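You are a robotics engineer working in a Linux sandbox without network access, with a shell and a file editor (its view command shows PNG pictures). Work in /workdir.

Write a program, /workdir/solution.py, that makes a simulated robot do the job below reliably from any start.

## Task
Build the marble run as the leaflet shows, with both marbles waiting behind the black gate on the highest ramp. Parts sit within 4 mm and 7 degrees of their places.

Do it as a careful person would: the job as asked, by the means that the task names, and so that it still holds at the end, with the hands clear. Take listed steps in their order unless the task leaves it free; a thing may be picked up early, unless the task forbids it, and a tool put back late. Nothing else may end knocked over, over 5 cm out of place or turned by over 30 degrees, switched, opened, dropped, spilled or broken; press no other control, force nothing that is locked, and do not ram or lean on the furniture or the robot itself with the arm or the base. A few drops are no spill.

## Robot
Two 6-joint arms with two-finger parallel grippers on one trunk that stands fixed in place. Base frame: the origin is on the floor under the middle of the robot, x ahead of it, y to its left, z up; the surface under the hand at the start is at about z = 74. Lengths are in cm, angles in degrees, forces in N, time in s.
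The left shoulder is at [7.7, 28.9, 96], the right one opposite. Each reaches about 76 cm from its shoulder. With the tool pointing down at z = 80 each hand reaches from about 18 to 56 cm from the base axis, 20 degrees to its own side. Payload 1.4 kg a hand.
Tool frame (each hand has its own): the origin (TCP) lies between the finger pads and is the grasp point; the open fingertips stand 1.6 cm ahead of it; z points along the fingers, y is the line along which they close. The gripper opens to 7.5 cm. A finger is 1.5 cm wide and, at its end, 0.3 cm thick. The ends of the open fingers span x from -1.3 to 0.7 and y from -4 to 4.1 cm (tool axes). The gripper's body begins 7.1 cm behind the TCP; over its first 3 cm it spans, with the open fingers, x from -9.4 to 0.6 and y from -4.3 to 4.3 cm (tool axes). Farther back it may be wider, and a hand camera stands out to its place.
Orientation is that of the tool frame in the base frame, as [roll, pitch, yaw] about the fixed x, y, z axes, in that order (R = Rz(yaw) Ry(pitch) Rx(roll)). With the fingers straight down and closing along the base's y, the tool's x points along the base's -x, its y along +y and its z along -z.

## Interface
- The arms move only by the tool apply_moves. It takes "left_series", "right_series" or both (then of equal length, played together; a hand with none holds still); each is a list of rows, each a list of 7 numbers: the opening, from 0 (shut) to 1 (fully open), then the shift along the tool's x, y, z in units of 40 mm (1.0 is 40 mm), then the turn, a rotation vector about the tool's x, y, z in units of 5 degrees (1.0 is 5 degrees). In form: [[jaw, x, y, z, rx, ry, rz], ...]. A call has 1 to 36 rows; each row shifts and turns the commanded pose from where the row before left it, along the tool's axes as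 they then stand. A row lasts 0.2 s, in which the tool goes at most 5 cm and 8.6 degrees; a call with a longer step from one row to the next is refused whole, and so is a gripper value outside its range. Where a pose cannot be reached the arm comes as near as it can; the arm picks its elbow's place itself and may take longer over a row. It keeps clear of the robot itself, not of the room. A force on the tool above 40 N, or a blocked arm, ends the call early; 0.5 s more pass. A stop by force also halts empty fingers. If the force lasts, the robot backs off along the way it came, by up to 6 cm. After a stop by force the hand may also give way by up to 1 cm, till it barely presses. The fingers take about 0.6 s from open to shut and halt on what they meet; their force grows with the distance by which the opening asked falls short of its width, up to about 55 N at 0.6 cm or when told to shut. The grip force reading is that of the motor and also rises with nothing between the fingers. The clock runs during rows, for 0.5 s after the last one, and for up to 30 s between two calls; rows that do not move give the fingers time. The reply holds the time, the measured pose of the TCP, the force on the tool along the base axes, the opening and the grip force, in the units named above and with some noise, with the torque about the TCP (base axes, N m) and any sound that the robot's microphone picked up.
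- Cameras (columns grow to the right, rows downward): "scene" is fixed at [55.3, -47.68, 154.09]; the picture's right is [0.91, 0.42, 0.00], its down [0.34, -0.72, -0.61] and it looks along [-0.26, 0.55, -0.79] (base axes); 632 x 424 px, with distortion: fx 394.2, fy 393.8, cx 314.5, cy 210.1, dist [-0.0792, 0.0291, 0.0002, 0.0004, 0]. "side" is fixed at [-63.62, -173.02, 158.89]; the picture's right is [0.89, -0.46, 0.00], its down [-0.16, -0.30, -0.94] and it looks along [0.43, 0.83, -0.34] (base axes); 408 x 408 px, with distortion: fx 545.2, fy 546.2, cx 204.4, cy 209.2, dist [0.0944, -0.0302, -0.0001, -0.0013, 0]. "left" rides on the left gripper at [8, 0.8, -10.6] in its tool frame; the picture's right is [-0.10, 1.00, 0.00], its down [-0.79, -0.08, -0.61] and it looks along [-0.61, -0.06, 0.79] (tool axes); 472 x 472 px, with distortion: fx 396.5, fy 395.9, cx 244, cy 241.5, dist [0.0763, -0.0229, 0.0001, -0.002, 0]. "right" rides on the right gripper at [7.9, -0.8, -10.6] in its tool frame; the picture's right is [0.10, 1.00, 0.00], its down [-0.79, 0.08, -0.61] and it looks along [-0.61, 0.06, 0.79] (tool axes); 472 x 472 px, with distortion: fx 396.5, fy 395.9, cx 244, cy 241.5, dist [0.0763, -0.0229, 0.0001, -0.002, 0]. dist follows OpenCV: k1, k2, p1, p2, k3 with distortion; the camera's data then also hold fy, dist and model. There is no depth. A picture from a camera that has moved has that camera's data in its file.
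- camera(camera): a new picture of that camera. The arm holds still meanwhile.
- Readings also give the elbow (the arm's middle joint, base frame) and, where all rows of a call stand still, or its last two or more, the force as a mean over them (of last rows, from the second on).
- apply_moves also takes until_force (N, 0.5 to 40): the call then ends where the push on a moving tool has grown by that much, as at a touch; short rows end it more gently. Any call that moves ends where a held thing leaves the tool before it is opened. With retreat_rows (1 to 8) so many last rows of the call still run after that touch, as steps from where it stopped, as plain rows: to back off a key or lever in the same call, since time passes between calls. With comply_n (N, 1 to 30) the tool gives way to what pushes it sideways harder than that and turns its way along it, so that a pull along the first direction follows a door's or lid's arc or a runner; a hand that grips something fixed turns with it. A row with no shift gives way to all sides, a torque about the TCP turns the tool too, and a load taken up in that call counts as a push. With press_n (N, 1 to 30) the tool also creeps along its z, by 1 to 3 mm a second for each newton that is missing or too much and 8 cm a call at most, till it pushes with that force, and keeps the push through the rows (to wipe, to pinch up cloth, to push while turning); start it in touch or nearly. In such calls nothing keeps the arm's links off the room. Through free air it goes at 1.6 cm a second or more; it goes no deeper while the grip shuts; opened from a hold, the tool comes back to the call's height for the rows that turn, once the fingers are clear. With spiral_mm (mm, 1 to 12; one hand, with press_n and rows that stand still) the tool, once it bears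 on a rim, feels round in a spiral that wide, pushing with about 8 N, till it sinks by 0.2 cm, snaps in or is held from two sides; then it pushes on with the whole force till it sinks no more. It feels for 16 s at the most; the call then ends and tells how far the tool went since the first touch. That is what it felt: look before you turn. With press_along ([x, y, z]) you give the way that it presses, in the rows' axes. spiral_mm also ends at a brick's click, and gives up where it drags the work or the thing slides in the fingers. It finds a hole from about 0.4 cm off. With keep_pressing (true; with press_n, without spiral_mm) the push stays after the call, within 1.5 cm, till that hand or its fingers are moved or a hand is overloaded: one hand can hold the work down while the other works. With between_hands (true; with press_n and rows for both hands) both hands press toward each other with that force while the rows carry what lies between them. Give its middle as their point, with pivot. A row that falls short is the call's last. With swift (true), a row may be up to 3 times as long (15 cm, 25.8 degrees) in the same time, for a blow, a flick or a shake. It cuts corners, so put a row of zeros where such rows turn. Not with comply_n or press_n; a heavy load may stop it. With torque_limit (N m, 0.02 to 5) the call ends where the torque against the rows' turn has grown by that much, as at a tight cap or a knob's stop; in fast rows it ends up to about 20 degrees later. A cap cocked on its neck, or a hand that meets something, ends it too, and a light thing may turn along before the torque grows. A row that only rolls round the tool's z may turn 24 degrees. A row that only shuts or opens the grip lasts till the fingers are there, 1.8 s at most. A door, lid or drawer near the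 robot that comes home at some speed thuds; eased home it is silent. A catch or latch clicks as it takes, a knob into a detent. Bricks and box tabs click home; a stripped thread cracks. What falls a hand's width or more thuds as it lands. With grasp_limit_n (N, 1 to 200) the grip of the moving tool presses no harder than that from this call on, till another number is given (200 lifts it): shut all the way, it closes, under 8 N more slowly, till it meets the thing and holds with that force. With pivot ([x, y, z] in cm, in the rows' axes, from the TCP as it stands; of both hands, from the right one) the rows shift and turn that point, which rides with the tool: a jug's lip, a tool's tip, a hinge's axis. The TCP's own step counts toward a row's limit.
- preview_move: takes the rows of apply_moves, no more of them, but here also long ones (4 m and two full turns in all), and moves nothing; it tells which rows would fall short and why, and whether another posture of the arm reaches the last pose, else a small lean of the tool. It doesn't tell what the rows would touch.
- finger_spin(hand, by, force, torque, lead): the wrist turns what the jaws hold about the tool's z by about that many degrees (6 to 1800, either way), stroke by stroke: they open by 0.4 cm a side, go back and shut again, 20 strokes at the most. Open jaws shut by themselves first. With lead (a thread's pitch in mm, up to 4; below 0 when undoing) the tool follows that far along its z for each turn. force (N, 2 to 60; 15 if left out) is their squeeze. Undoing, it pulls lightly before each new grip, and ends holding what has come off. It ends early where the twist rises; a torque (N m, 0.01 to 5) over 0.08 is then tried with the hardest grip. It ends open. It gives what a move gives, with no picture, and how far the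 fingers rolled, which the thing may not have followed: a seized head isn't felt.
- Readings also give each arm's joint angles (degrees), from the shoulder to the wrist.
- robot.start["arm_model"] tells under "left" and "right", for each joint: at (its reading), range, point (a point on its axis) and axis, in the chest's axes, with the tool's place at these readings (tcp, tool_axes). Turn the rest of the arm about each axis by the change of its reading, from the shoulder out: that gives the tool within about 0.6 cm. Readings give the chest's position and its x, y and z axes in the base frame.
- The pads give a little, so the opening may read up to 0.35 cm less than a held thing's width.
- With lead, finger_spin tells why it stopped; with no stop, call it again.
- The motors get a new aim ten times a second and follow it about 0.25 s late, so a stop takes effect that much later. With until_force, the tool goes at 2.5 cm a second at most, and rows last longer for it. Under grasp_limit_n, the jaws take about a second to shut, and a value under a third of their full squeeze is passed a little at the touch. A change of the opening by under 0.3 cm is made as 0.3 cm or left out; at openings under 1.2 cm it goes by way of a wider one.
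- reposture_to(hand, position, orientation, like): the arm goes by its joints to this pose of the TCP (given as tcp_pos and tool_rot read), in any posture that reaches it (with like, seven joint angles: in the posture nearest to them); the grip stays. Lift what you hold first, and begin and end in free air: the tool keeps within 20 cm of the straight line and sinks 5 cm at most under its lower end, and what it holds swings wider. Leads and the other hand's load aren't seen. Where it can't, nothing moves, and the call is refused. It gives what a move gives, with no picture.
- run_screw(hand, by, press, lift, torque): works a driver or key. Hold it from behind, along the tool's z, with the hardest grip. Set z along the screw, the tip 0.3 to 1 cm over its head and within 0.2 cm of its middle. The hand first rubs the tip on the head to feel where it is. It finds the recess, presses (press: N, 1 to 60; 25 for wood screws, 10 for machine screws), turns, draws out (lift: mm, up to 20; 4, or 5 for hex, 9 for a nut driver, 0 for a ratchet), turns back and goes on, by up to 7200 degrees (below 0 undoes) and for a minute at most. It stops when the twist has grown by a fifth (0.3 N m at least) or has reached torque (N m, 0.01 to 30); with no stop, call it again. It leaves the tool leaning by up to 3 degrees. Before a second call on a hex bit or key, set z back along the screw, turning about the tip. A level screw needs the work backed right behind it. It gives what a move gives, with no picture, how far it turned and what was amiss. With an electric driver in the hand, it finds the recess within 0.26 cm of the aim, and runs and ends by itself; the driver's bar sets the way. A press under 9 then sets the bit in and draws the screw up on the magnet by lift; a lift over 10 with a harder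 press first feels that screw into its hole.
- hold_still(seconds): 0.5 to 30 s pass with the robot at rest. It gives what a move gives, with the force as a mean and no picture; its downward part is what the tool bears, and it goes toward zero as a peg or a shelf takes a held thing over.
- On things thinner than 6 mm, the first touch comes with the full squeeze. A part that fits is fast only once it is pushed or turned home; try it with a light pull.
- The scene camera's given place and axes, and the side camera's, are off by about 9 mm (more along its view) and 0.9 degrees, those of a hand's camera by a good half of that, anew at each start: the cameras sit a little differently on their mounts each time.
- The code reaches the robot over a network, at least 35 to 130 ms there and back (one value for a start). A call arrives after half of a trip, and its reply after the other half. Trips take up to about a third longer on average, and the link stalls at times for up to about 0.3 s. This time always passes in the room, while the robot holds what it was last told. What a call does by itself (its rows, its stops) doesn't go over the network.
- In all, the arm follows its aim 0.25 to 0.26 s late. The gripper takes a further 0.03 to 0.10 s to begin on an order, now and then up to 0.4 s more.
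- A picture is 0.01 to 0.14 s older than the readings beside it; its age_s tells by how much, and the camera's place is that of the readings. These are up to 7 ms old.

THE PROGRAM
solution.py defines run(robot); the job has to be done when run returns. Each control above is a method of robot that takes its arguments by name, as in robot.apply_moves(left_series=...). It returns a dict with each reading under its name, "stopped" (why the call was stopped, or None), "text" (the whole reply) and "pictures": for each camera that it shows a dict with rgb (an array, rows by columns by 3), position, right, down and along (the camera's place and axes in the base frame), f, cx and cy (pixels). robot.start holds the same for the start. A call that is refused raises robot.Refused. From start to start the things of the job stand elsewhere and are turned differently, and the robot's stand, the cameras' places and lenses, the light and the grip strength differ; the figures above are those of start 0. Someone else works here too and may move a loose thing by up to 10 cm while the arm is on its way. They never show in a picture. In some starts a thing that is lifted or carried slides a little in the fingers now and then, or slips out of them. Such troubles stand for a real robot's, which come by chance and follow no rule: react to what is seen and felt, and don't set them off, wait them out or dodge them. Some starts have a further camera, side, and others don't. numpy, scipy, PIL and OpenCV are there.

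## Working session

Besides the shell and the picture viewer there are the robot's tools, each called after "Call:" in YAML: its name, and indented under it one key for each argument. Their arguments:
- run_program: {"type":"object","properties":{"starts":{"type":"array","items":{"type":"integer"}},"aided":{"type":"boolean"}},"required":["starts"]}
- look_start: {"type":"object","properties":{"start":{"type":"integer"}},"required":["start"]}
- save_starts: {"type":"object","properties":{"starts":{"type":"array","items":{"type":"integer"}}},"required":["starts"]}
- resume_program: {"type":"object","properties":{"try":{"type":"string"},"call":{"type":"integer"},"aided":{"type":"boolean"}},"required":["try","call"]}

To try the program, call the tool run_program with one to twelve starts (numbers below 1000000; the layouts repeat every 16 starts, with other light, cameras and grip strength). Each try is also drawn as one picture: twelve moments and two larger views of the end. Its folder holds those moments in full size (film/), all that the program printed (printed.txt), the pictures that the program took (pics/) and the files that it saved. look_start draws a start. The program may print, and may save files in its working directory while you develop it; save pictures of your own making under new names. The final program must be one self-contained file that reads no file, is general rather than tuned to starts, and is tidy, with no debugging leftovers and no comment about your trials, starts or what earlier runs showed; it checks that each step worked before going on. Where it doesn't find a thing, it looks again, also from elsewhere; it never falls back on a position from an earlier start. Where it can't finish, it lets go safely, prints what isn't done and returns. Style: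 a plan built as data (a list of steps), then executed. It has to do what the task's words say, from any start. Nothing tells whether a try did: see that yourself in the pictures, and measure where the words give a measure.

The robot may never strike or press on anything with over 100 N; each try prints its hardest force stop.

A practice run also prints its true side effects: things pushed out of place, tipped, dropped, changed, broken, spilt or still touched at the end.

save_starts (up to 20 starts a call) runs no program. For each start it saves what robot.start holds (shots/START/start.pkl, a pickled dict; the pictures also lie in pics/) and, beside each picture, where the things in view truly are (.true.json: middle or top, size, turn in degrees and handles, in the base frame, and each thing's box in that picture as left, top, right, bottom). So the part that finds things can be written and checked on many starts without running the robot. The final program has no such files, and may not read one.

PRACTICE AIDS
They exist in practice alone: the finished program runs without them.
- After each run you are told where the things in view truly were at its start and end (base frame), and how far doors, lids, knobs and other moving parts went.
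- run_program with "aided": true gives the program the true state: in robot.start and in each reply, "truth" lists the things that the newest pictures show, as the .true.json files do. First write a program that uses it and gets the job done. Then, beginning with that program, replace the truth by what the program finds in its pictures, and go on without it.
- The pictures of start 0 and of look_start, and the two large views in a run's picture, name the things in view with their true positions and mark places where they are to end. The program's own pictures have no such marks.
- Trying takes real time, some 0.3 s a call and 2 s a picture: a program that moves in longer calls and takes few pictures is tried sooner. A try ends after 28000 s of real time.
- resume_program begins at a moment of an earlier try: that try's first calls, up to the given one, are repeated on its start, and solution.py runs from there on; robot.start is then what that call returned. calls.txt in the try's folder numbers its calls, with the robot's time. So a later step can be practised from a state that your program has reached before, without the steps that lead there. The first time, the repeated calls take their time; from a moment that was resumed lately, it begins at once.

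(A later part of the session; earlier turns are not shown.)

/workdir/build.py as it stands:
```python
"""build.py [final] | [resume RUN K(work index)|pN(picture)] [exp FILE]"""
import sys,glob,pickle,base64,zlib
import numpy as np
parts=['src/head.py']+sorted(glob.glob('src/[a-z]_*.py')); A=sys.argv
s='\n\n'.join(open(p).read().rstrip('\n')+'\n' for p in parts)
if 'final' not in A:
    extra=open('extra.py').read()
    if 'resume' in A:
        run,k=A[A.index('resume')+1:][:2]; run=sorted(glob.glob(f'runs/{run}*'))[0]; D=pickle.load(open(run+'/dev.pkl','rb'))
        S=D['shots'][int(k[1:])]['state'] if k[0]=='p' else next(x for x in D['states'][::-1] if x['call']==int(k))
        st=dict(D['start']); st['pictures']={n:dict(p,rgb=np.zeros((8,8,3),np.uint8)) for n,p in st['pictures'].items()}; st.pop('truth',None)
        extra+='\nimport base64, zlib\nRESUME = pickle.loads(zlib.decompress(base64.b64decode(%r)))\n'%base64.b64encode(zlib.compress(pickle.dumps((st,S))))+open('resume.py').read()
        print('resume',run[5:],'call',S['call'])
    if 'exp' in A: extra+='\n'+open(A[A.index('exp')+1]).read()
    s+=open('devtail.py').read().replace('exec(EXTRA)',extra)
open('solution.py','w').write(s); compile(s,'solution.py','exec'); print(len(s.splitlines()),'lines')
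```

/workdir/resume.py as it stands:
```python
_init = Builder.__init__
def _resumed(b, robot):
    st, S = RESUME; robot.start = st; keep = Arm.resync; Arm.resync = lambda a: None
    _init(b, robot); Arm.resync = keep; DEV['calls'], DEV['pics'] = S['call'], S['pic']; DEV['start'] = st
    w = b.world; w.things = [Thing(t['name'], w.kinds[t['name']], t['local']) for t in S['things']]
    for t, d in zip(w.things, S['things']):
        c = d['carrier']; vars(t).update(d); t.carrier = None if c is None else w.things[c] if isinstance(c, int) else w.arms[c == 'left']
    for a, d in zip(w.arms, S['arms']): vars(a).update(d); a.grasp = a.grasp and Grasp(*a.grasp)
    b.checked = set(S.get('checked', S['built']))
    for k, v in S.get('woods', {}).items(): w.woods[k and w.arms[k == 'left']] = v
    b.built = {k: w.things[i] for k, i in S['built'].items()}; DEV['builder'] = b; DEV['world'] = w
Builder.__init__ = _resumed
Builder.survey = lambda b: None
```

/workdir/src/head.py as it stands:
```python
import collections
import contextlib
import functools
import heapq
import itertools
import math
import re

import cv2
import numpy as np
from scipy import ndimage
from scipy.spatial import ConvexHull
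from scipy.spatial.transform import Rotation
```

Call:
resume_program:
  try: "048_start144"
  call: 917
  aided: true

```text
start 144: the program ran to its end; ended at 3241 s after 140 calls; force stops 0; side effects: none; picture: runs/049_start144/film.png
truly, at the start (base frame, cm): marble run base middle [41.3, -2.3, 75.5], turned -94.0 degrees; catch cup middle [31.9, -22.5, 76.3], turned -93.0 degrees; red post middle [45.4, -22.8, 83.2], turned -93.0 degrees; wooden ramp middle [24.0, 22.3, 78.4], turned -71.0 degrees; yellow post middle [45.0, -30.3, 81.4], turned -93.0 degrees; wooden ramp middle [30.1, 24.5, 78.4], turned -71.0 degrees; green post middle [39.4, -22.5, 79.6], turned -93.0 degrees; wooden ramp middle [36.1, 26.6, 78.4], turned -71.0 degrees; blue post middle [35.7, -30.2, 77.8], turned 119.0 degrees; wooden ramp middle [43.7, 23.7, 78.1], turned -68.0 degrees; start gate middle [31.5, -30.5, 76.7], turned -93.0 degrees; glass marble middle [21.8, -11.6, 75.2], turned 93.0 degrees; glass marble middle [24.3, -28.1, 76.3], turned -93.0 degrees; ramp board middle [32.3, 25.2, 75.6], turned -71.0 degrees; post board middle [34.2, -26.2, 75.1], turned -93.0 degrees; marble run leaflet middle [66.9, 4.3, 87.3], turned -95.0 degrees
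truly, at the end (base frame, cm): marble run base middle [41.3, -2.3, 75.5], turned -94.0 degrees; catch cup middle [47.5, -8.8, 78.0], turned -96.0 degrees; red post middle [47.2, -3.7, 82.9], turned -4.0 degrees; wooden ramp middle [43.3, 3.6, 88.8], turned 176.0 degrees; yellow post middle [42.7, 3.6, 81.1], turned -94.0 degrees; wooden ramp middle [47.1, -4.3, 92.4], turned 86.0 degrees; green post middle [35.4, -0.9, 79.3], turned -94.0 degrees; wooden ramp middle [39.3, -8.2, 81.6], turned -4.0 degrees; blue post middle [39.9, -8.3, 77.5], turned 86.0 degrees; wooden ramp middle [35.4, -0.3, 85.2], turned -94.0 degrees; start gate middle [47.4, -0.9, 93.4], turned -94.0 degrees; glass marble middle [47.0, -4.8, 93.3], turned -170.0 degrees; glass marble middle [47.5, -2.4, 93.0], turned 170.0 degrees
The marble run is built.
[1057c 327p 32s] end, robot time 3240.6
```

```bash
cd /workdir; ./lg 049_start144 | cut -c1-190 | head -40; python3 score.py 049
```

```text
[917c 275p 2s] WORK ramp on the red post
[917c 275p 3s] route ramp [45.94 16.47 75.92] None
[917c 275p 5s] route ramp [45.94 16.47 75.92] ['take left .0 [-4.7 -2.1 4.6] [. 1. .]', 'pass right 4.8 [-5.1 . 4.5] [.6 . -.8]', 'put right .9 [-5.1 . 4.5] [.6 . -.8]']
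[920c 276p 5s] loose ramp [46.17 16.43 75.86] .79/451 [.22 -.04 -.06 -.41 .07 .01]
[922c 277p 6s] loose ramp [46.14 16.53 75.91] .68/468 [. . -. -. . -.]
[925c 277p 6s] grip left 0 2.98
[927c 278p 6s] held by left .60/332 [-.09 -. .02 .51 -.04 .26]
[927c 278p 6s] WORK ramp on the red post
[927c 278p 6s] route ramp [46.06 16.52 80.28] ['pass right 4.9 [-5.1 . 4.5] [.6 . -.8]', 'put right .9 [-5.1 . 4.5] [.6 . -.8]']
[930c 279p 7s] held by left .75/335 [-.04 -.01 .03 .57 .5 .2]
[932c 280p 7s] held by right .81/263 [-.15 .12 -.07 .08 -.32 .25]
[934c 281p 8s] held by right .78/272 [-.01 .08 .04 -.22 .12 -.]
[940c 281p 8s] grip right 0 3.74
[941c 281p 8s] grip left 6.869 6.88
[944c 282p 8s] held by right .72/270 [-.15 -.01 .17 .07 -.32 -.22]
[944c 282p 8s] WORK ramp on the red post
[944c 282p 8s] route ramp [33.51 -12.14 99.26] ['put right .9 [-5.2 -. 4.9] [.6 -. -.8]']
[949c 284p 10s] lined up h 2.66 [-.02 -.02 .15 -.11 .07] bias [. . .] TRUE [1.58 6.12 18.5] yaw -180 tilt 1 err [-.02 -.09 -.09]
[954c 286p 11s] pressed to -.40: h .05 F [-3.4 -1.1 -1.8] slid [. -. .] TRUE [1.38 6.01 15.9] yaw -180 tilt 1 err [.02 -. -.11]
[954c 286p 11s] entered h .05 TRUE [1.38 6.01 15.9] yaw -180 tilt 1 err [.02 -. -.11]
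[955c 286p 11s] grip right 7.1 7.14
[957c 287p 11s] CHECK ramp on the red post right .65/1599/0.5 .81/373/0.9 .81/373/0.9 [.01 -.01 -.04 .27 .16 .08] TRUE [1.58 6.03 15.8] yaw -180 tilt 0 err [.02 -.03 -.05]
[957c 287p 11s] WORK gate
[957c 287p 12s] route gate [32.27 -30.06 76.77] ['take right 2.0 [-.8 . 4.2] [.6 . -.8]', 'put right 2.3 [-.8 . 4.2] [.6 . -.8]']
[961c 288p 13s] loose gate [32.64 -29.83 76.71] .57/86 [-.23 .16 -.04 .35 -.15 -.4]
[966c 289p 13s] loose gate [32.6 -29.76 76.87] .86/93 [-.23 .05 .01 .32 -.2 -.27]
[968c 289p 13s] grip right 0 2.28
[970c 290p 13s] held by right .82/98 [-.02 . .01 .01 1.27 .08]
[970c 290p 13s] WORK gate
[970c 290p 14s] route gate [32.46 -29.7 81.32] ['put right 2.2 [-.9 -. 4.2] [.7 . -.8]']
[973c 291p 14s] side views 37 ray [. .89 -.45] [-25. . 8.] [-25. -. 8.]
[994c 305p 19s] lined up h 2.06 [-.02 -.03 -.55 -.07 .21] bias [-.01 -.01 -.05] TRUE [-1.82 5.99 18.8] yaw -1 tilt 1 err [.08 -.02 -.06]
[1001c 309p 20s] pressed to -.40: h -.02 F [1.5 .3 -1.2] slid [-.01 .02 .17] TRUE [-1.92 5.98 16.8] yaw -1 tilt 0 err [.13 .02 -.04]
[1001c 309p 20s] entered h -.02 TRUE [-1.92 5.98 16.8] yaw -1 tilt 0 err [.13 .02 -.04]
[1003c 309p 21s] resync left
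[1005c 309p 21s] grip right 6.0 5.98
[1007c 310p 21s] CHECK gate right .73/533/0.2 .83/86/0.7 .85/86/0.7 [.05 -.02 .03 -.04 -.19 .07] TRUE [-1.82 5.99 16.8] yaw 0 tilt 0 err [-.05 -.02 -.08]
[1007c 310p 21s] WORK first marble
[1007c 310p 21s] route marble [25.19 -26.92 76.24] ['take right 1.7 [-.2 . .9] [. . -1.]', 'put right 2.1 [-.2 . .9] [. . -1.]']
[1010c 311p 22s] loose marble [25.46 -27.34 76.12] .83/51 [.37 -.63 -.11 . . .01]
049_start144 cup 0.6| post 0.9 0.2 0.2 0.2t180| ramp 0.3/0 0.3/0 0.3/0 0.8/0| gate 0.2/0t4| marble 2.0 1.5 WORST 2.0
```

```bash
cd /workdir && cp -r src tmp/src_050 && python3 build.py && rm -f runs/0[0-3]*/dev.pkl; df -h . | tail -1
```

```text
2984 lines
/dev/vda        252G  7.7G   74G  10% /
```

Call:
run_program:
  starts: [160,161,162,163,167,168,169,170]

```text
start 160: the program ran to its end; ended at 1090 s after 476 calls; force stops 0; side effects: none; picture: runs/050_start160/film.png
truly, at the start (base frame, cm): marble run base middle [41.3, -2.3, 75.5], turned -94.0 degrees; catch cup middle [31.9, -22.5, 76.3], turned -93.0 degrees; red post middle [45.4, -22.8, 83.2], turned -93.0 degrees; wooden ramp middle [24.0, 22.4, 78.4], turned -71.0 degrees; yellow post middle [45.0, -30.3, 81.4], turned -93.0 degrees; wooden ramp middle [30.1, 24.5, 78.4], turned -71.0 degrees; green post middle [39.4, -22.4, 79.6], turned -93.0 degrees; wooden ramp middle [36.1, 26.6, 78.4], turned -71.0 degrees; blue post middle [35.7, -30.2, 77.8], turned 119.0 degrees; wooden ramp middle [43.7, 23.7, 78.1], turned -68.0 degrees; start gate middle [31.5, -30.5, 76.7], turned -93.0 degrees; glass marble middle [21.9, -11.6, 75.2], turned 93.0 degrees; glass marble middle [24.3, -28.1, 76.3], turned -93.0 degrees; ramp board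 middle [32.3, 25.3, 75.6], turned -71.0 degrees; post board middle [34.2, -26.2, 75.1], turned -93.0 degrees; marble run leaflet middle [66.9, 4.3, 87.3], turned -95.0 degrees
truly, at the end (base frame, cm): marble run base middle [41.3, -2.3, 75.5], turned -94.0 degrees; catch cup middle [47.5, -8.7, 78.0], turned 82.0 degrees; red post middle [47.2, -3.7, 82.9], turned -94.0 degrees; wooden ramp middle [47.2, -4.3, 92.4], turned 87.0 degrees; yellow post middle [42.7, 3.6, 81.1], turned -4.0 degrees; wooden ramp middle [35.4, -0.3, 85.2], turned -94.0 degrees; green post middle [35.4, -0.9, 79.3], turned -94.0 degrees; wooden ramp middle [39.3, -8.2, 81.6], turned -4.0 degrees; blue post middle [39.9, -8.2, 77.5], turned 176.0 degrees; wooden ramp middle [43.3, 3.6, 88.8], turned 176.0 degrees; start gate middle [47.4, -0.8, 93.4], turned -93.0 degrees; glass marble middle [47.1, -4.8, 93.3], turned -166.0 degrees; glass marble middle [47.5, -2.3, 93.0], turned 39.0 degrees
The marble run is built.
[476c 170p 141s] end, robot time 1089.7

start 161: the program ran to its end; ended at 972 s after 462 calls; force stops 0; side effects: none; picture: runs/050_start161/film.png
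truly, at the start (base frame, cm): marble run base middle [38.0, 2.0, 75.5], turned 46.0 degrees; catch cup middle [35.7, -20.8, 76.3], turned -91.0 degrees; red post middle [49.2, -20.6, 83.2], turned -91.0 degrees; wooden ramp middle [32.4, 27.8, 78.4], turned -90.0 degrees; yellow post middle [49.0, -28.1, 81.4], turned -91.0 degrees; wooden ramp middle [38.8, 27.8, 78.4], turned -90.0 degrees; green post middle [43.2, -20.5, 79.6], turned -91.0 degrees; wooden ramp middle [45.2, 27.8, 78.4], turned -90.0 degrees; blue post middle [43.0, -28.0, 77.8], turned -91.0 degrees; wooden ramp middle [51.6, 27.8, 78.4], turned -90.0 degrees; start gate middle [35.5, -28.8, 76.7], turned -91.0 degrees; glass marble middle [27.6, -16.6, 76.1], turned 42.0 degrees; glass marble middle [28.2, -26.7, 76.3], turned -91.0 degrees; ramp board middle [41.2, 27.8, 75.6], turned -90.0 degrees; post board middle [38.1, -24.4, 75.1], turned -91.0 degrees
truly, at the end (base frame, cm): marble run base middle [38.0, 2.0, 75.5], turned 46.0 degrees; catch cup middle [37.3, 10.8, 78.2], turned -45.0 degrees; red post middle [34.4, 6.9, 82.9], turned -44.0 degrees; wooden ramp middle [43.3, 5.2, 81.6], turned 136.0 degrees; yellow post middle [33.1, -1.6, 81.1], turned 46.0 degrees; wooden ramp middle [41.2, -3.3, 85.2], turned 46.0 degrees; green post middle [41.6, -2.9, 79.3], turned -44.0 degrees; wooden ramp middle [32.7, -1.2, 88.8], turned -44.0 degrees; blue post middle [42.8, 5.7, 77.5], turned -44.0 degrees; wooden ramp middle [34.8, 7.3, 92.4], turned -134.0 degrees; start gate middle [32.4, 4.8, 93.4], turned 46.0 degrees; glass marble middle [35.2, 7.6, 93.3], turned -92.0 degrees; glass marble middle [33.4, 5.9, 93.0], turned -56.0 degrees
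The marble run is built.
[462c 171p 120s] end, robot time 971.7

start 162: the program ran to its end; ended at 1018 s after 505 calls; force stops 0; side effects: none; picture: runs/050_start162/film.png
truly, at the start (base frame, cm): marble run base middle [44.0, 4.0, 75.5], turned 153.0 degrees; catch cup middle [41.0, -21.9, 76.3], turned -90.0 degrees; red post middle [54.5, -21.4, 83.2], turned -90.0 degrees; wooden ramp middle [34.5, 29.4, 78.4], turned -93.0 degrees; yellow post middle [54.5, -28.9, 81.4], turned -90.0 degrees; wooden ramp middle [40.9, 29.1, 78.4], turned -93.0 degrees; green post middle [48.5, -21.4, 79.6], turned -90.0 degrees; wooden ramp middle [47.2, 28.7, 78.4], turned -93.0 degrees; blue post middle [48.5, -28.9, 77.8], turned -90.0 degrees; wooden ramp middle [53.6, 28.4, 78.4], turned -93.0 degrees; start gate middle [41.0, -29.9, 76.7], turned -90.0 degrees; glass marble middle [29.3, -14.5, 75.2], turned 56.0 degrees; glass marble middle [33.7, -27.9, 76.3], turned -90.0 degrees; ramp board middle [43.3, 28.9, 75.6], turned -93.0 degrees; post board middle [43.5, -25.4, 75.1], turned -90.0 degrees
truly, at the end (base frame, cm): marble run base middle [44.0, 4.0, 75.5], turned 153.0 degrees; catch cup middle [35.6, 0.8, 78.0], turned -163.0 degrees; red post middle [40.4, -0.9, 82.9], turned -27.0 degrees; wooden ramp middle [39.3, 8.2, 81.6], turned -116.0 degrees; yellow post middle [48.9, 0.4, 81.1], turned -27.0 degrees; wooden ramp middle [48.2, 8.6, 85.2], turned 153.0 degrees; green post middle [47.6, 8.9, 79.3], turned -27.0 degrees; wooden ramp middle [48.6, -0.2, 88.8], turned 63.0 degrees; blue post middle [39.1, 7.6, 77.5], turned -117.0 degrees; wooden ramp middle [39.8, -0.6, 92.4], turned -27.0 degrees; start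 gate middle [42.9, -2.1, 93.4], turned -27.0 degrees; glass marble middle [39.4, -0.4, 93.3], turned 37.0 degrees; glass marble middle [41.8, -1.2, 93.0], turned -180.0 degrees
The marble run is built.
[505c 198p 140s] end, robot time 1018.4

start 163: the program ran to its end; ended at 1204 s after 596 calls; force stops 0; side effects: none; picture: runs/050_start163/film.png
truly, at the start (base frame, cm): marble run base middle [55.9, 5.6, 75.5], turned 66.0 degrees; catch cup middle [46.4, -21.9, 76.3], turned -89.0 degrees; red post middle [59.9, -21.2, 83.2], turned -89.0 degrees; wooden ramp middle [38.3, 30.0, 78.4], turned -88.0 degrees; yellow post middle [60.0, -28.7, 81.4], turned -89.0 degrees; wooden ramp middle [44.7, 30.3, 78.4], turned -88.0 degrees; green post middle [53.9, -21.3, 79.6], turned -89.0 degrees; wooden ramp middle [51.1, 30.6, 78.4], turned -88.0 degrees; blue post middle [54.0, -28.8, 77.8], turned -89.0 degrees; wooden ramp middle [57.5, 30.8, 78.4], turned -88.0 degrees; start gate middle [46.6, -29.9, 76.7], turned -89.0 degrees; glass marble middle [44.4, -13.9, 75.2], turned -144.0 degrees; glass marble middle [39.2, -28.0, 76.3], turned -89.0 degrees; post board middle [49.0, -25.4, 75.1], turned -89.0 degrees; ramp board middle [47.1, 30.4, 75.6], turned -88.0 degrees
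truly, at the end (base frame, cm): marble run base middle [55.9, 5.6, 75.5], turned 66.0 degrees; catch cup middle [52.4, 13.8, 78.0], turned -68.0 degrees; red post middle [50.8, 9.0, 82.9], turned -24.0 degrees; wooden ramp middle [52.0, 0.8, 88.8], turned -24.0 degrees; yellow post middle [52.5, 0.6, 81.1], turned -24.0 degrees; wooden ramp middle [60.7, 1.7, 85.2], turned 66.0 degrees; green post middle [61.0, 2.3, 79.3], turned -24.0 degrees; wooden ramp middle [59.9, 10.4, 81.6], turned 156.0 degrees; blue post middle [59.3, 10.7, 77.5], turned 66.0 degrees; wooden ramp middle [51.1, 9.6, 92.4], turned -114.0 degrees; start gate middle [49.6, 6.4, 93.4], turned 66.0 degrees; glass marble middle [51.4, 9.9, 93.3], turned -144.0 degrees; glass marble middle [50.2, 7.8, 93.0], turned -51.0 degrees
blue post: no direct way to bring a blue post to its place
The marble run is built.
[596c 205p 166s] end, robot time 1203.7

start 167: the program ran to its end; ended at 981 s after 444 calls; force stops 0; side effects: none; picture: runs/050_start167/film.png
truly, at the start (base frame, cm): marble run base middle [37.7, -8.2, 75.5], turned -23.0 degrees; catch cup middle [31.3, -30.5, 76.3], turned -3.0 degrees; red post middle [43.6, -28.9, 83.2], turned -77.0 degrees; wooden ramp middle [22.5, 18.3, 78.4], turned -92.0 degrees; yellow post middle [45.3, -36.2, 81.4], turned -77.0 degrees; wooden ramp middle [28.9, 18.1, 78.4], turned -92.0 degrees; green post middle [37.7, -30.2, 79.6], turned -77.0 degrees; wooden ramp middle [35.3, 17.9, 78.4], turned -92.0 degrees; blue post middle [39.5, -37.5, 77.8], turned -77.0 degrees; wooden ramp middle [41.7, 17.6, 78.4], turned -92.0 degrees; start gate middle [32.4, -40.3, 76.7], turned -77.0 degrees; glass marble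 middle [23.2, -33.2, 76.3], turned -77.0 degrees; glass marble middle [26.8, -40.0, 76.1], turned -37.0 degrees; post board middle [33.8, -35.3, 75.1], turned -77.0 degrees; ramp board middle [31.3, 18.0, 75.6], turned -92.0 degrees; marble run leaflet middle [68.3, -11.7, 87.3], turned -90.0 degrees
truly, at the end (base frame, cm): marble run base middle [37.7, -8.2, 75.5], turned -23.0 degrees; catch cup middle [45.9, -4.4, 78.0], turned -132.0 degrees; red post middle [41.0, -3.1, 82.9], turned -23.0 degrees; wooden ramp middle [42.6, -12.0, 81.6], turned 67.0 degrees; yellow post middle [32.6, -4.9, 81.1], turned 67.0 degrees; wooden ramp middle [33.9, -13.1, 85.2], turned -23.0 degrees; green post middle [34.5, -13.4, 79.3], turned -23.0 degrees; wooden ramp middle [32.8, -4.4, 88.8], turned -113.0 degrees; blue post middle [42.9, -11.5, 77.5], turned -113.0 degrees; wooden ramp middle [41.5, -3.3, 92.4], turned 157.0 degrees; start gate middle [38.3, -2.0, 93.4], turned -23.0 degrees; glass marble middle [42.0, -3.3, 93.3], turned 77.0 degrees; glass marble middle [39.7, -2.6, 93.0], turned 156.0 degrees
The marble run is built.
[444c 161p 158s] end, robot time 981.3

start 168: the program ran to its end; ended at 967 s after 478 calls; force stops 0; side effects: none; picture: runs/050_start168/film.png
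truly, at the start (base frame, cm): marble run base middle [41.9, 6.5, 75.5], turned 164.0 degrees; catch cup middle [42.0, -21.5, 76.3], turned -90.0 degrees; red post middle [55.5, -21.0, 83.2], turned -90.0 degrees; wooden ramp middle [34.4, 29.2, 78.4], turned -91.0 degrees; yellow post middle [55.5, -28.5, 81.4], turned -90.0 degrees; wooden ramp middle [40.8, 29.2, 78.4], turned -91.0 degrees; green post middle [49.5, -21.0, 79.6], turned -90.0 degrees; wooden ramp middle [47.2, 29.1, 78.4], turned -91.0 degrees; blue post middle [46.3, -30.8, 77.8], turned 119.0 degrees; wooden ramp middle [53.6, 29.0, 78.4], turned -91.0 degrees; start gate middle [42.0, -29.5, 76.7], turned -90.0 degrees; glass marble middle [35.4, -11.7, 75.2], turned 10.0 degrees; glass marble middle [34.7, -27.5, 76.3], turned -90.0 degrees; ramp board middle [43.2, 29.1, 75.6], turned -91.0 degrees; post board middle [44.5, -25.0, 75.1], turned -90.0 degrees
truly, at the end (base frame, cm): marble run base middle [41.9, 6.5, 75.5], turned 164.0 degrees; catch cup middle [34.2, 1.8, 78.0], turned -165.0 degrees; red post middle [39.3, 1.0, 82.9], turned -106.0 degrees; wooden ramp middle [36.6, 9.7, 81.6], turned -106.0 degrees; yellow post middle [47.4, 3.9, 81.1], turned -16.0 degrees; wooden ramp middle [45.1, 11.8, 85.2], turned 164.0 degrees; green post middle [44.5, 12.0, 79.3], turned -16.0 degrees; wooden ramp middle [47.2, 3.3, 88.8], turned 74.0 degrees; blue post middle [36.4, 9.1, 77.5], turned -16.0 degrees; wooden ramp middle [38.7, 1.2, 92.4], turned -16.0 degrees; start gate middle [42.0, 0.2, 93.4], turned -16.0 degrees; glass marble middle [38.3, 1.4, 93.3], turned 28.0 degrees; glass marble middle [40.6, 0.6, 93.0], turned 171.0 degrees
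The marble run is built.
[478c 180p 135s] end, robot time 966.9

start 169: the program did not end by itself; ended at 169 s after 52 calls; force stops 0; side effects: none; picture: runs/050_start169/film.png
truly, at the start (base frame, cm): marble run base middle [36.2, 4.3, 75.5], turned -38.0 degrees; catch cup middle [31.8, -21.7, 76.3], turned -100.0 degrees; red post middle [45.2, -23.5, 83.2], turned -100.0 degrees; wooden ramp middle [26.4, 30.3, 78.4], turned -87.0 degrees; yellow post middle [43.9, -30.9, 81.4], turned -100.0 degrees; wooden ramp middle [32.7, 30.6, 78.4], turned -87.0 degrees; green post middle [39.3, -22.5, 79.6], turned -100.0 degrees; wooden ramp middle [39.1, 30.9, 78.4], turned -87.0 degrees; blue post middle [37.0, -26.4, 77.8], turned 15.0 degrees; wooden ramp middle [45.5, 31.2, 78.4], turned -87.0 degrees; start gate middle [30.4, -29.6, 76.7], turned -100.0 degrees; glass marble middle [25.5, -17.4, 76.1], turned -2.0 degrees; glass marble middle [23.5, -26.3, 76.3], turned -100.0 degrees; ramp board middle [35.1, 30.7, 75.6], turned -87.0 degrees; post board middle [33.6, -25.6, 75.1], turned -100.0 degrees; marble run leaflet middle [70.1, 1.3, 87.3], turned -78.0 degrees
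truly, at the end (base frame, cm): marble run base middle [36.2, 4.3, 75.5], turned -38.0 degrees; catch cup middle [31.8, -21.7, 76.3], turned -100.0 degrees; red post middle [45.2, -23.5, 83.2], turned -100.0 degrees; wooden ramp middle [26.4, 30.3, 78.4], turned -87.0 degrees; yellow post middle [43.9, -30.9, 81.4], turned -100.0 degrees; wooden ramp middle [32.7, 30.6, 78.4], turned -87.0 degrees; green post middle [39.3, -22.5, 79.6], turned -100.0 degrees; wooden ramp middle [39.1, 30.9, 78.4], turned -87.0 degrees; blue post middle [37.0, -26.4, 77.8], turned 15.0 degrees; wooden ramp middle [45.5, 31.2, 78.4], turned -87.0 degrees; start gate middle [30.4, -29.6, 76.7], turned -100.0 degrees; glass marble middle [25.5, -17.4, 76.1], turned -2.0 degrees; glass marble middle [23.5, -26.3, 76.3], turned -100.0 degrees; ramp board middle [35.1, 30.7, 75.6], turned -87.0 degrees

start 170: the program ran to its end; ended at 1038 s after 487 calls; force stops 0; side effects: none; picture: runs/050_start170/film.png
truly, at the start (base frame, cm): marble run base middle [36.5, -6.6, 75.5], turned 151.0 degrees; catch cup middle [33.0, -29.3, 76.3], turned 46.0 degrees; red post middle [45.5, -31.0, 83.2], turned -90.0 degrees; wooden ramp middle [27.2, 22.1, 78.4], turned -94.0 degrees; yellow post middle [45.5, -38.5, 81.4], turned -90.0 degrees; wooden ramp middle [33.5, 21.6, 78.4], turned -94.0 degrees; green post middle [39.5, -31.0, 79.6], turned -90.0 degrees; wooden ramp middle [39.9, 21.2, 78.4], turned -94.0 degrees; blue post middle [36.4, -40.7, 77.8], turned -149.0 degrees; wooden ramp middle [46.3, 20.7, 78.4], turned -94.0 degrees; start gate middle [32.0, -39.5, 76.7], turned -90.0 degrees; glass marble middle [25.0, -23.2, 75.2], turned -8.0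 degrees; glass marble middle [22.7, -35.7, 76.1], turned 11.0 degrees; ramp board middle [35.9, 21.5, 75.6], turned -94.0 degrees; post board middle [34.5, -35.0, 75.1], turned -90.0 degrees; marble run leaflet middle [68.2, -8.1, 87.3], turned -101.0 degrees
truly, at the end (base frame, cm): marble run base middle [36.5, -6.6, 75.5], turned 151.0 degrees; catch cup middle [28.0, -9.3, 78.0], turned -28.0 degrees; red post middle [32.7, -11.3, 82.9], turned 61.0 degrees; wooden ramp middle [32.0, -2.2, 81.6], turned -119.0 degrees; yellow post middle [41.2, -10.4, 81.1], turned -29.0 degrees; wooden ramp middle [40.8, -2.1, 85.2], turned 151.0 degrees; green post middle [40.3, -1.8, 79.3], turned -29.0 degrees; wooden ramp middle [40.9, -10.9, 88.8], turned 61.0 degrees; blue post middle [31.7, -2.8, 77.5], turned -30.0 degrees; wooden ramp middle [32.1, -11.0, 92.4], turned -29.0 degrees; start gate middle [35.1, -12.7, 93.4], turned -29.0 degrees; glass marble middle [31.6, -11.0, 93.3], turned 148.0 degrees; glass marble middle [34.0, -11.8, 93.0], turned 132.0 degrees
The marble run is built.
[487c 188p 166s] end, robot time 1037.6
```

```bash
cd /workdir; ls runs/050_start169; cat runs/050_start169/printed.txt | tail -20; tail -15 runs/050_start169/calls.txt; ls runs/050_start169/pics | tail; wc -l src/*.py solution.py
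```

```text
calls.txt
film
film.png
pics
printed.txt
solution.py
38 117.8 s camera
39 122.8 s apply_moves
40 127.2 s apply_moves
41 129.4 s apply_moves
42 129.5 s camera
43 138.5 s apply_moves
44 142.9 s apply_moves
45 146.3 s apply_moves
46 146.4 s camera
47 150.5 s apply_moves
48 150.6 s camera
49 160.2 s apply_moves
50 162.4 s apply_moves
51 162.4 s camera
52 169.0 s apply_moves
051_right.json
051_right.png
057_left.json
057_left.png
063_right.json
063_right.png
065_scene.json
065_scene.png
069_left.json
069_left.png
   140 src/a_geom.py
   502 src/b_vision.py
   280 src/c_parts.py
   102 src/d_chain.py
   277 src/e_arm.py
   417 src/f_world.py
   363 src/g_plan.py
   756 src/h_job.py
    13 src/head.py
  2984 solution.py
  5834 total
```

```bash
cd /workdir; ./lg 050_start161 | head -70
```

```text
[43c 15p 29s] WORK cup
[43c 15p 31s] route cup [34.81 -21.05 76.31] ['take right 1.4 [-.3 . 2.2] [.3 . -1.]', 'put right 1.4 [-.3 . 2.2] [.3 . -1.]']
[46c 16p 32s] loose cup [34.7 -20.92 76.19] .71/165 [.01 . -.01 -.27 -.39 -.]
[48c 17p 32s] loose cup [34.67 -20.87 76.21] .66/165 [-. -. . -. -. .]
[51c 17p 32s] grip right 0 5.81
[53c 18p 33s] held by right .54/148 [-.09 .02 .05 .06 -.46 -.03]
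[53c 18p 33s] WORK cup
[53c 18p 34s] route cup [34.69 -20.82 80.48] ['put right 1.2 [-.3 -. 2.3] [.3 . -1.]']
[68c 25p 42s] lined up h .95 [.02 .02 .12 -.47 .01] bias [. . .] 
[72c 26p 42s] pressed to -.58: h .09 F [4.1 4.3 1.1] slid [-.02 .01 3.] 
[72c 26p 42s] entered h .09 
[73c 26p 43s] grip right 7.5 7.51
[75c 27p 43s] CHECK cup right .65/292/0.5 .58/164/1.0 .72/165/1.0 [.01 -.05 .06 .76 3.13 .03] 
[75c 27p 43s] WORK blue post
[75c 27p 43s] route blue post [42.04 -28.11 77.8] ['take right 1.5 [-.4 . 2.] [.5 . -.9]', 'put right .8 [-.4 . 2.] [.5 . -.9]']
[78c 28p 44s] loose blue post [42.09 -28.25 77.73] .74/82 [.03 .01 .04 .52 -.29 .06]
[80c 29p 44s] loose blue post [42.08 -28.18 77.77] .85/82 [.02 .01 .05 .39 -.56 -.25]
[82c 29p 44s] grip right 0 1.9
[84c 30p 44s] held by right .79/79 [.1 -. -.17 -.08 -.08 .02]
[84c 30p 44s] WORK blue post
[84c 30p 45s] route blue post [41.86 -28.15 82.32] ['put right .9 [-.3 . 1.8] [.5 -. -.9]']
[91c 33p 46s] lined up h 2.90 [-.03 . .49 .03 .1] bias [. . .] 
[95c 34p 46s] pressed to 1.10: h 1.01 F [1.4 1.2 -.6] slid [-. -. -.] 
[98c 35p 46s] pressed to -.40: h .01 F [-4.1 -4.3 -.4] slid [-. . -.] 
[98c 35p 46s] entered h .01 
[99c 35p 46s] grip right 5.6 5.61
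[101c 36p 46s] CHECK blue post right .49/327/0.5 .68/76/0.7 .69/77/0.7 [.06 -.02 .01 .1 .16 -.32] 
[101c 36p 46s] WORK ramp on the blue post
[101c 36p 47s] route ramp [31.7 27.89 78.6] ['take left 1.8 [.2 . 3.8] [. . -1.]', 'put left 1.1 [.2 . 3.8] [. . -1.]']
[105c 37p 48s] loose ramp [31.64 27.96 78.52] .77/378 [.01 -.01 .04 .14 -.2 -.12]
[107c 38p 48s] loose ramp [31.63 27.92 78.53] .78/381 [-.01 -.01 .01 .19 .21 .08]
[109c 38p 48s] grip left 0 3.74
[111c 39p 49s] held by left .69/331 [-.07 -.01 -.04 -.06 -.14 -.29]
[111c 39p 49s] WORK ramp on the blue post
[111c 39p 49s] route ramp [31.92 27.88 82.94] ['put left 1.1 [.3 -. 3.8] [. . -1.]']
[135c 50p 53s] lined up h 3.13 [.01 -.07 -.37 -.28 -.04] bias [. . -.] 
[139c 51p 53s] pressed to 1.10: h 1.46 F [-6.5 5. -1.8] slid [-. -. .] 
[142c 52p 54s] pressed to -.40: h .15 F [-8.6 5.3 -2.] slid [. -. .] 
[142c 52p 54s] entered h .15 
[143c 52p 54s] grip left 7.1 7.14
[145c 53p 54s] CHECK ramp on the blue post right .62/531/0.5 .74/378/1.0 .74/379/1.0 [.01 .03 .11 -.25 -.2 -.13] 
[145c 53p 54s] WORK green post
[145c 53p 55s] route green post [42.12 -20.75 79.73] ['take right 1.5 [-.4 . 3.8] [.5 . -.9]', 'put right .8 [-.4 . 3.8] [.5 . -.9]']
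[146c 53p 55s] resync left
[149c 54p 56s] loose green post [42.27 -20.56 79.56] .88/107 [.04 -.01 .03 .12 -.15 .03]
[151c 55p 56s] loose green post [42.29 -20.67 79.57] .85/117 [.07 -. .04 .16 -.66 .2]
[155c 55p 56s] grip right 0 1.9
[157c 56p 56s] held by right .85/116 [.06 -. -.12 -.57 .46 .47]
[157c 56p 56s] WORK green post
[157c 56p 57s] route green post [42.08 -20.75 83.99] ['put right .8 [-.3 . 3.8] [.5 -. -.9]']
[167c 61p 58s] lined up h 2.68 [-. -.02 -.13 -.07 .06] bias [. . .] 
[171c 62p 59s] pressed to 1.10: h 1.24 F [.9 1.6 -.4] slid [. . -.] 
[174c 63p 59s] pressed to -.40: h -.09 F [.1 -.8 -.4] slid [. -. -.] 
[174c 63p 59s] entered h -.09 
[175c 63p 59s] grip right 5.6 5.61
[177c 64p 59s] CHECK green post right .65/813/0.6 .79/105/0.7 .81/104/0.7 [-.03 .02 -.01 -.14 -.12 .15] 
[177c 64p 59s] WORK ramp on the green post
[177c 64p 60s] route ramp [38.08 27.92 78.59] ['take left 1.8 [.2 . 3.8] [. . -1.]', 'put left 1.5 [.2 . 3.8] [. . -1.]']
[181c 65p 61s] loose ramp [38.02 28.04 78.54] .78/374 [.06 .01 -.04 .1 .07 -1.26]
[183c 66p 61s] loose ramp [38.05 27.96 78.55] .81/380 [-. . -.01 .2 .04 .02]
[187c 66p 61s] grip left 0 3.74
[189c 67p 62s] held by left .73/334 [-.02 -.01 -.06 -.11 -.12 .17]
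[189c 67p 62s] WORK ramp on the green post
[189c 67p 62s] route ramp [38.12 27.94 83.09] ['put left 1.6 [.1 -. 4.] [-. . -1.]']
[203c 73p 65s] lined up h 2.87 [.02 -.03 -.2 .05 .04] bias [. -. .] 
[207c 74p 65s] pressed to 1.10: h 1.39 F [-5. 5.9 -1.6] slid [. -. .] 
[210c 75p 65s] pressed to -.40: h .20 F [-5.1 6. -1.9] slid [. . -.] 
[210c 75p 65s] entered h .20 
[211c 75p 65s] grip left 7.1 7.14
[213c 76p 66s] CHECK ramp on the green post right .74/643/0.4 .77/382/1.0 .77/382/1.0 [-. -.08 .16 .36 -.08 -.04] 
```

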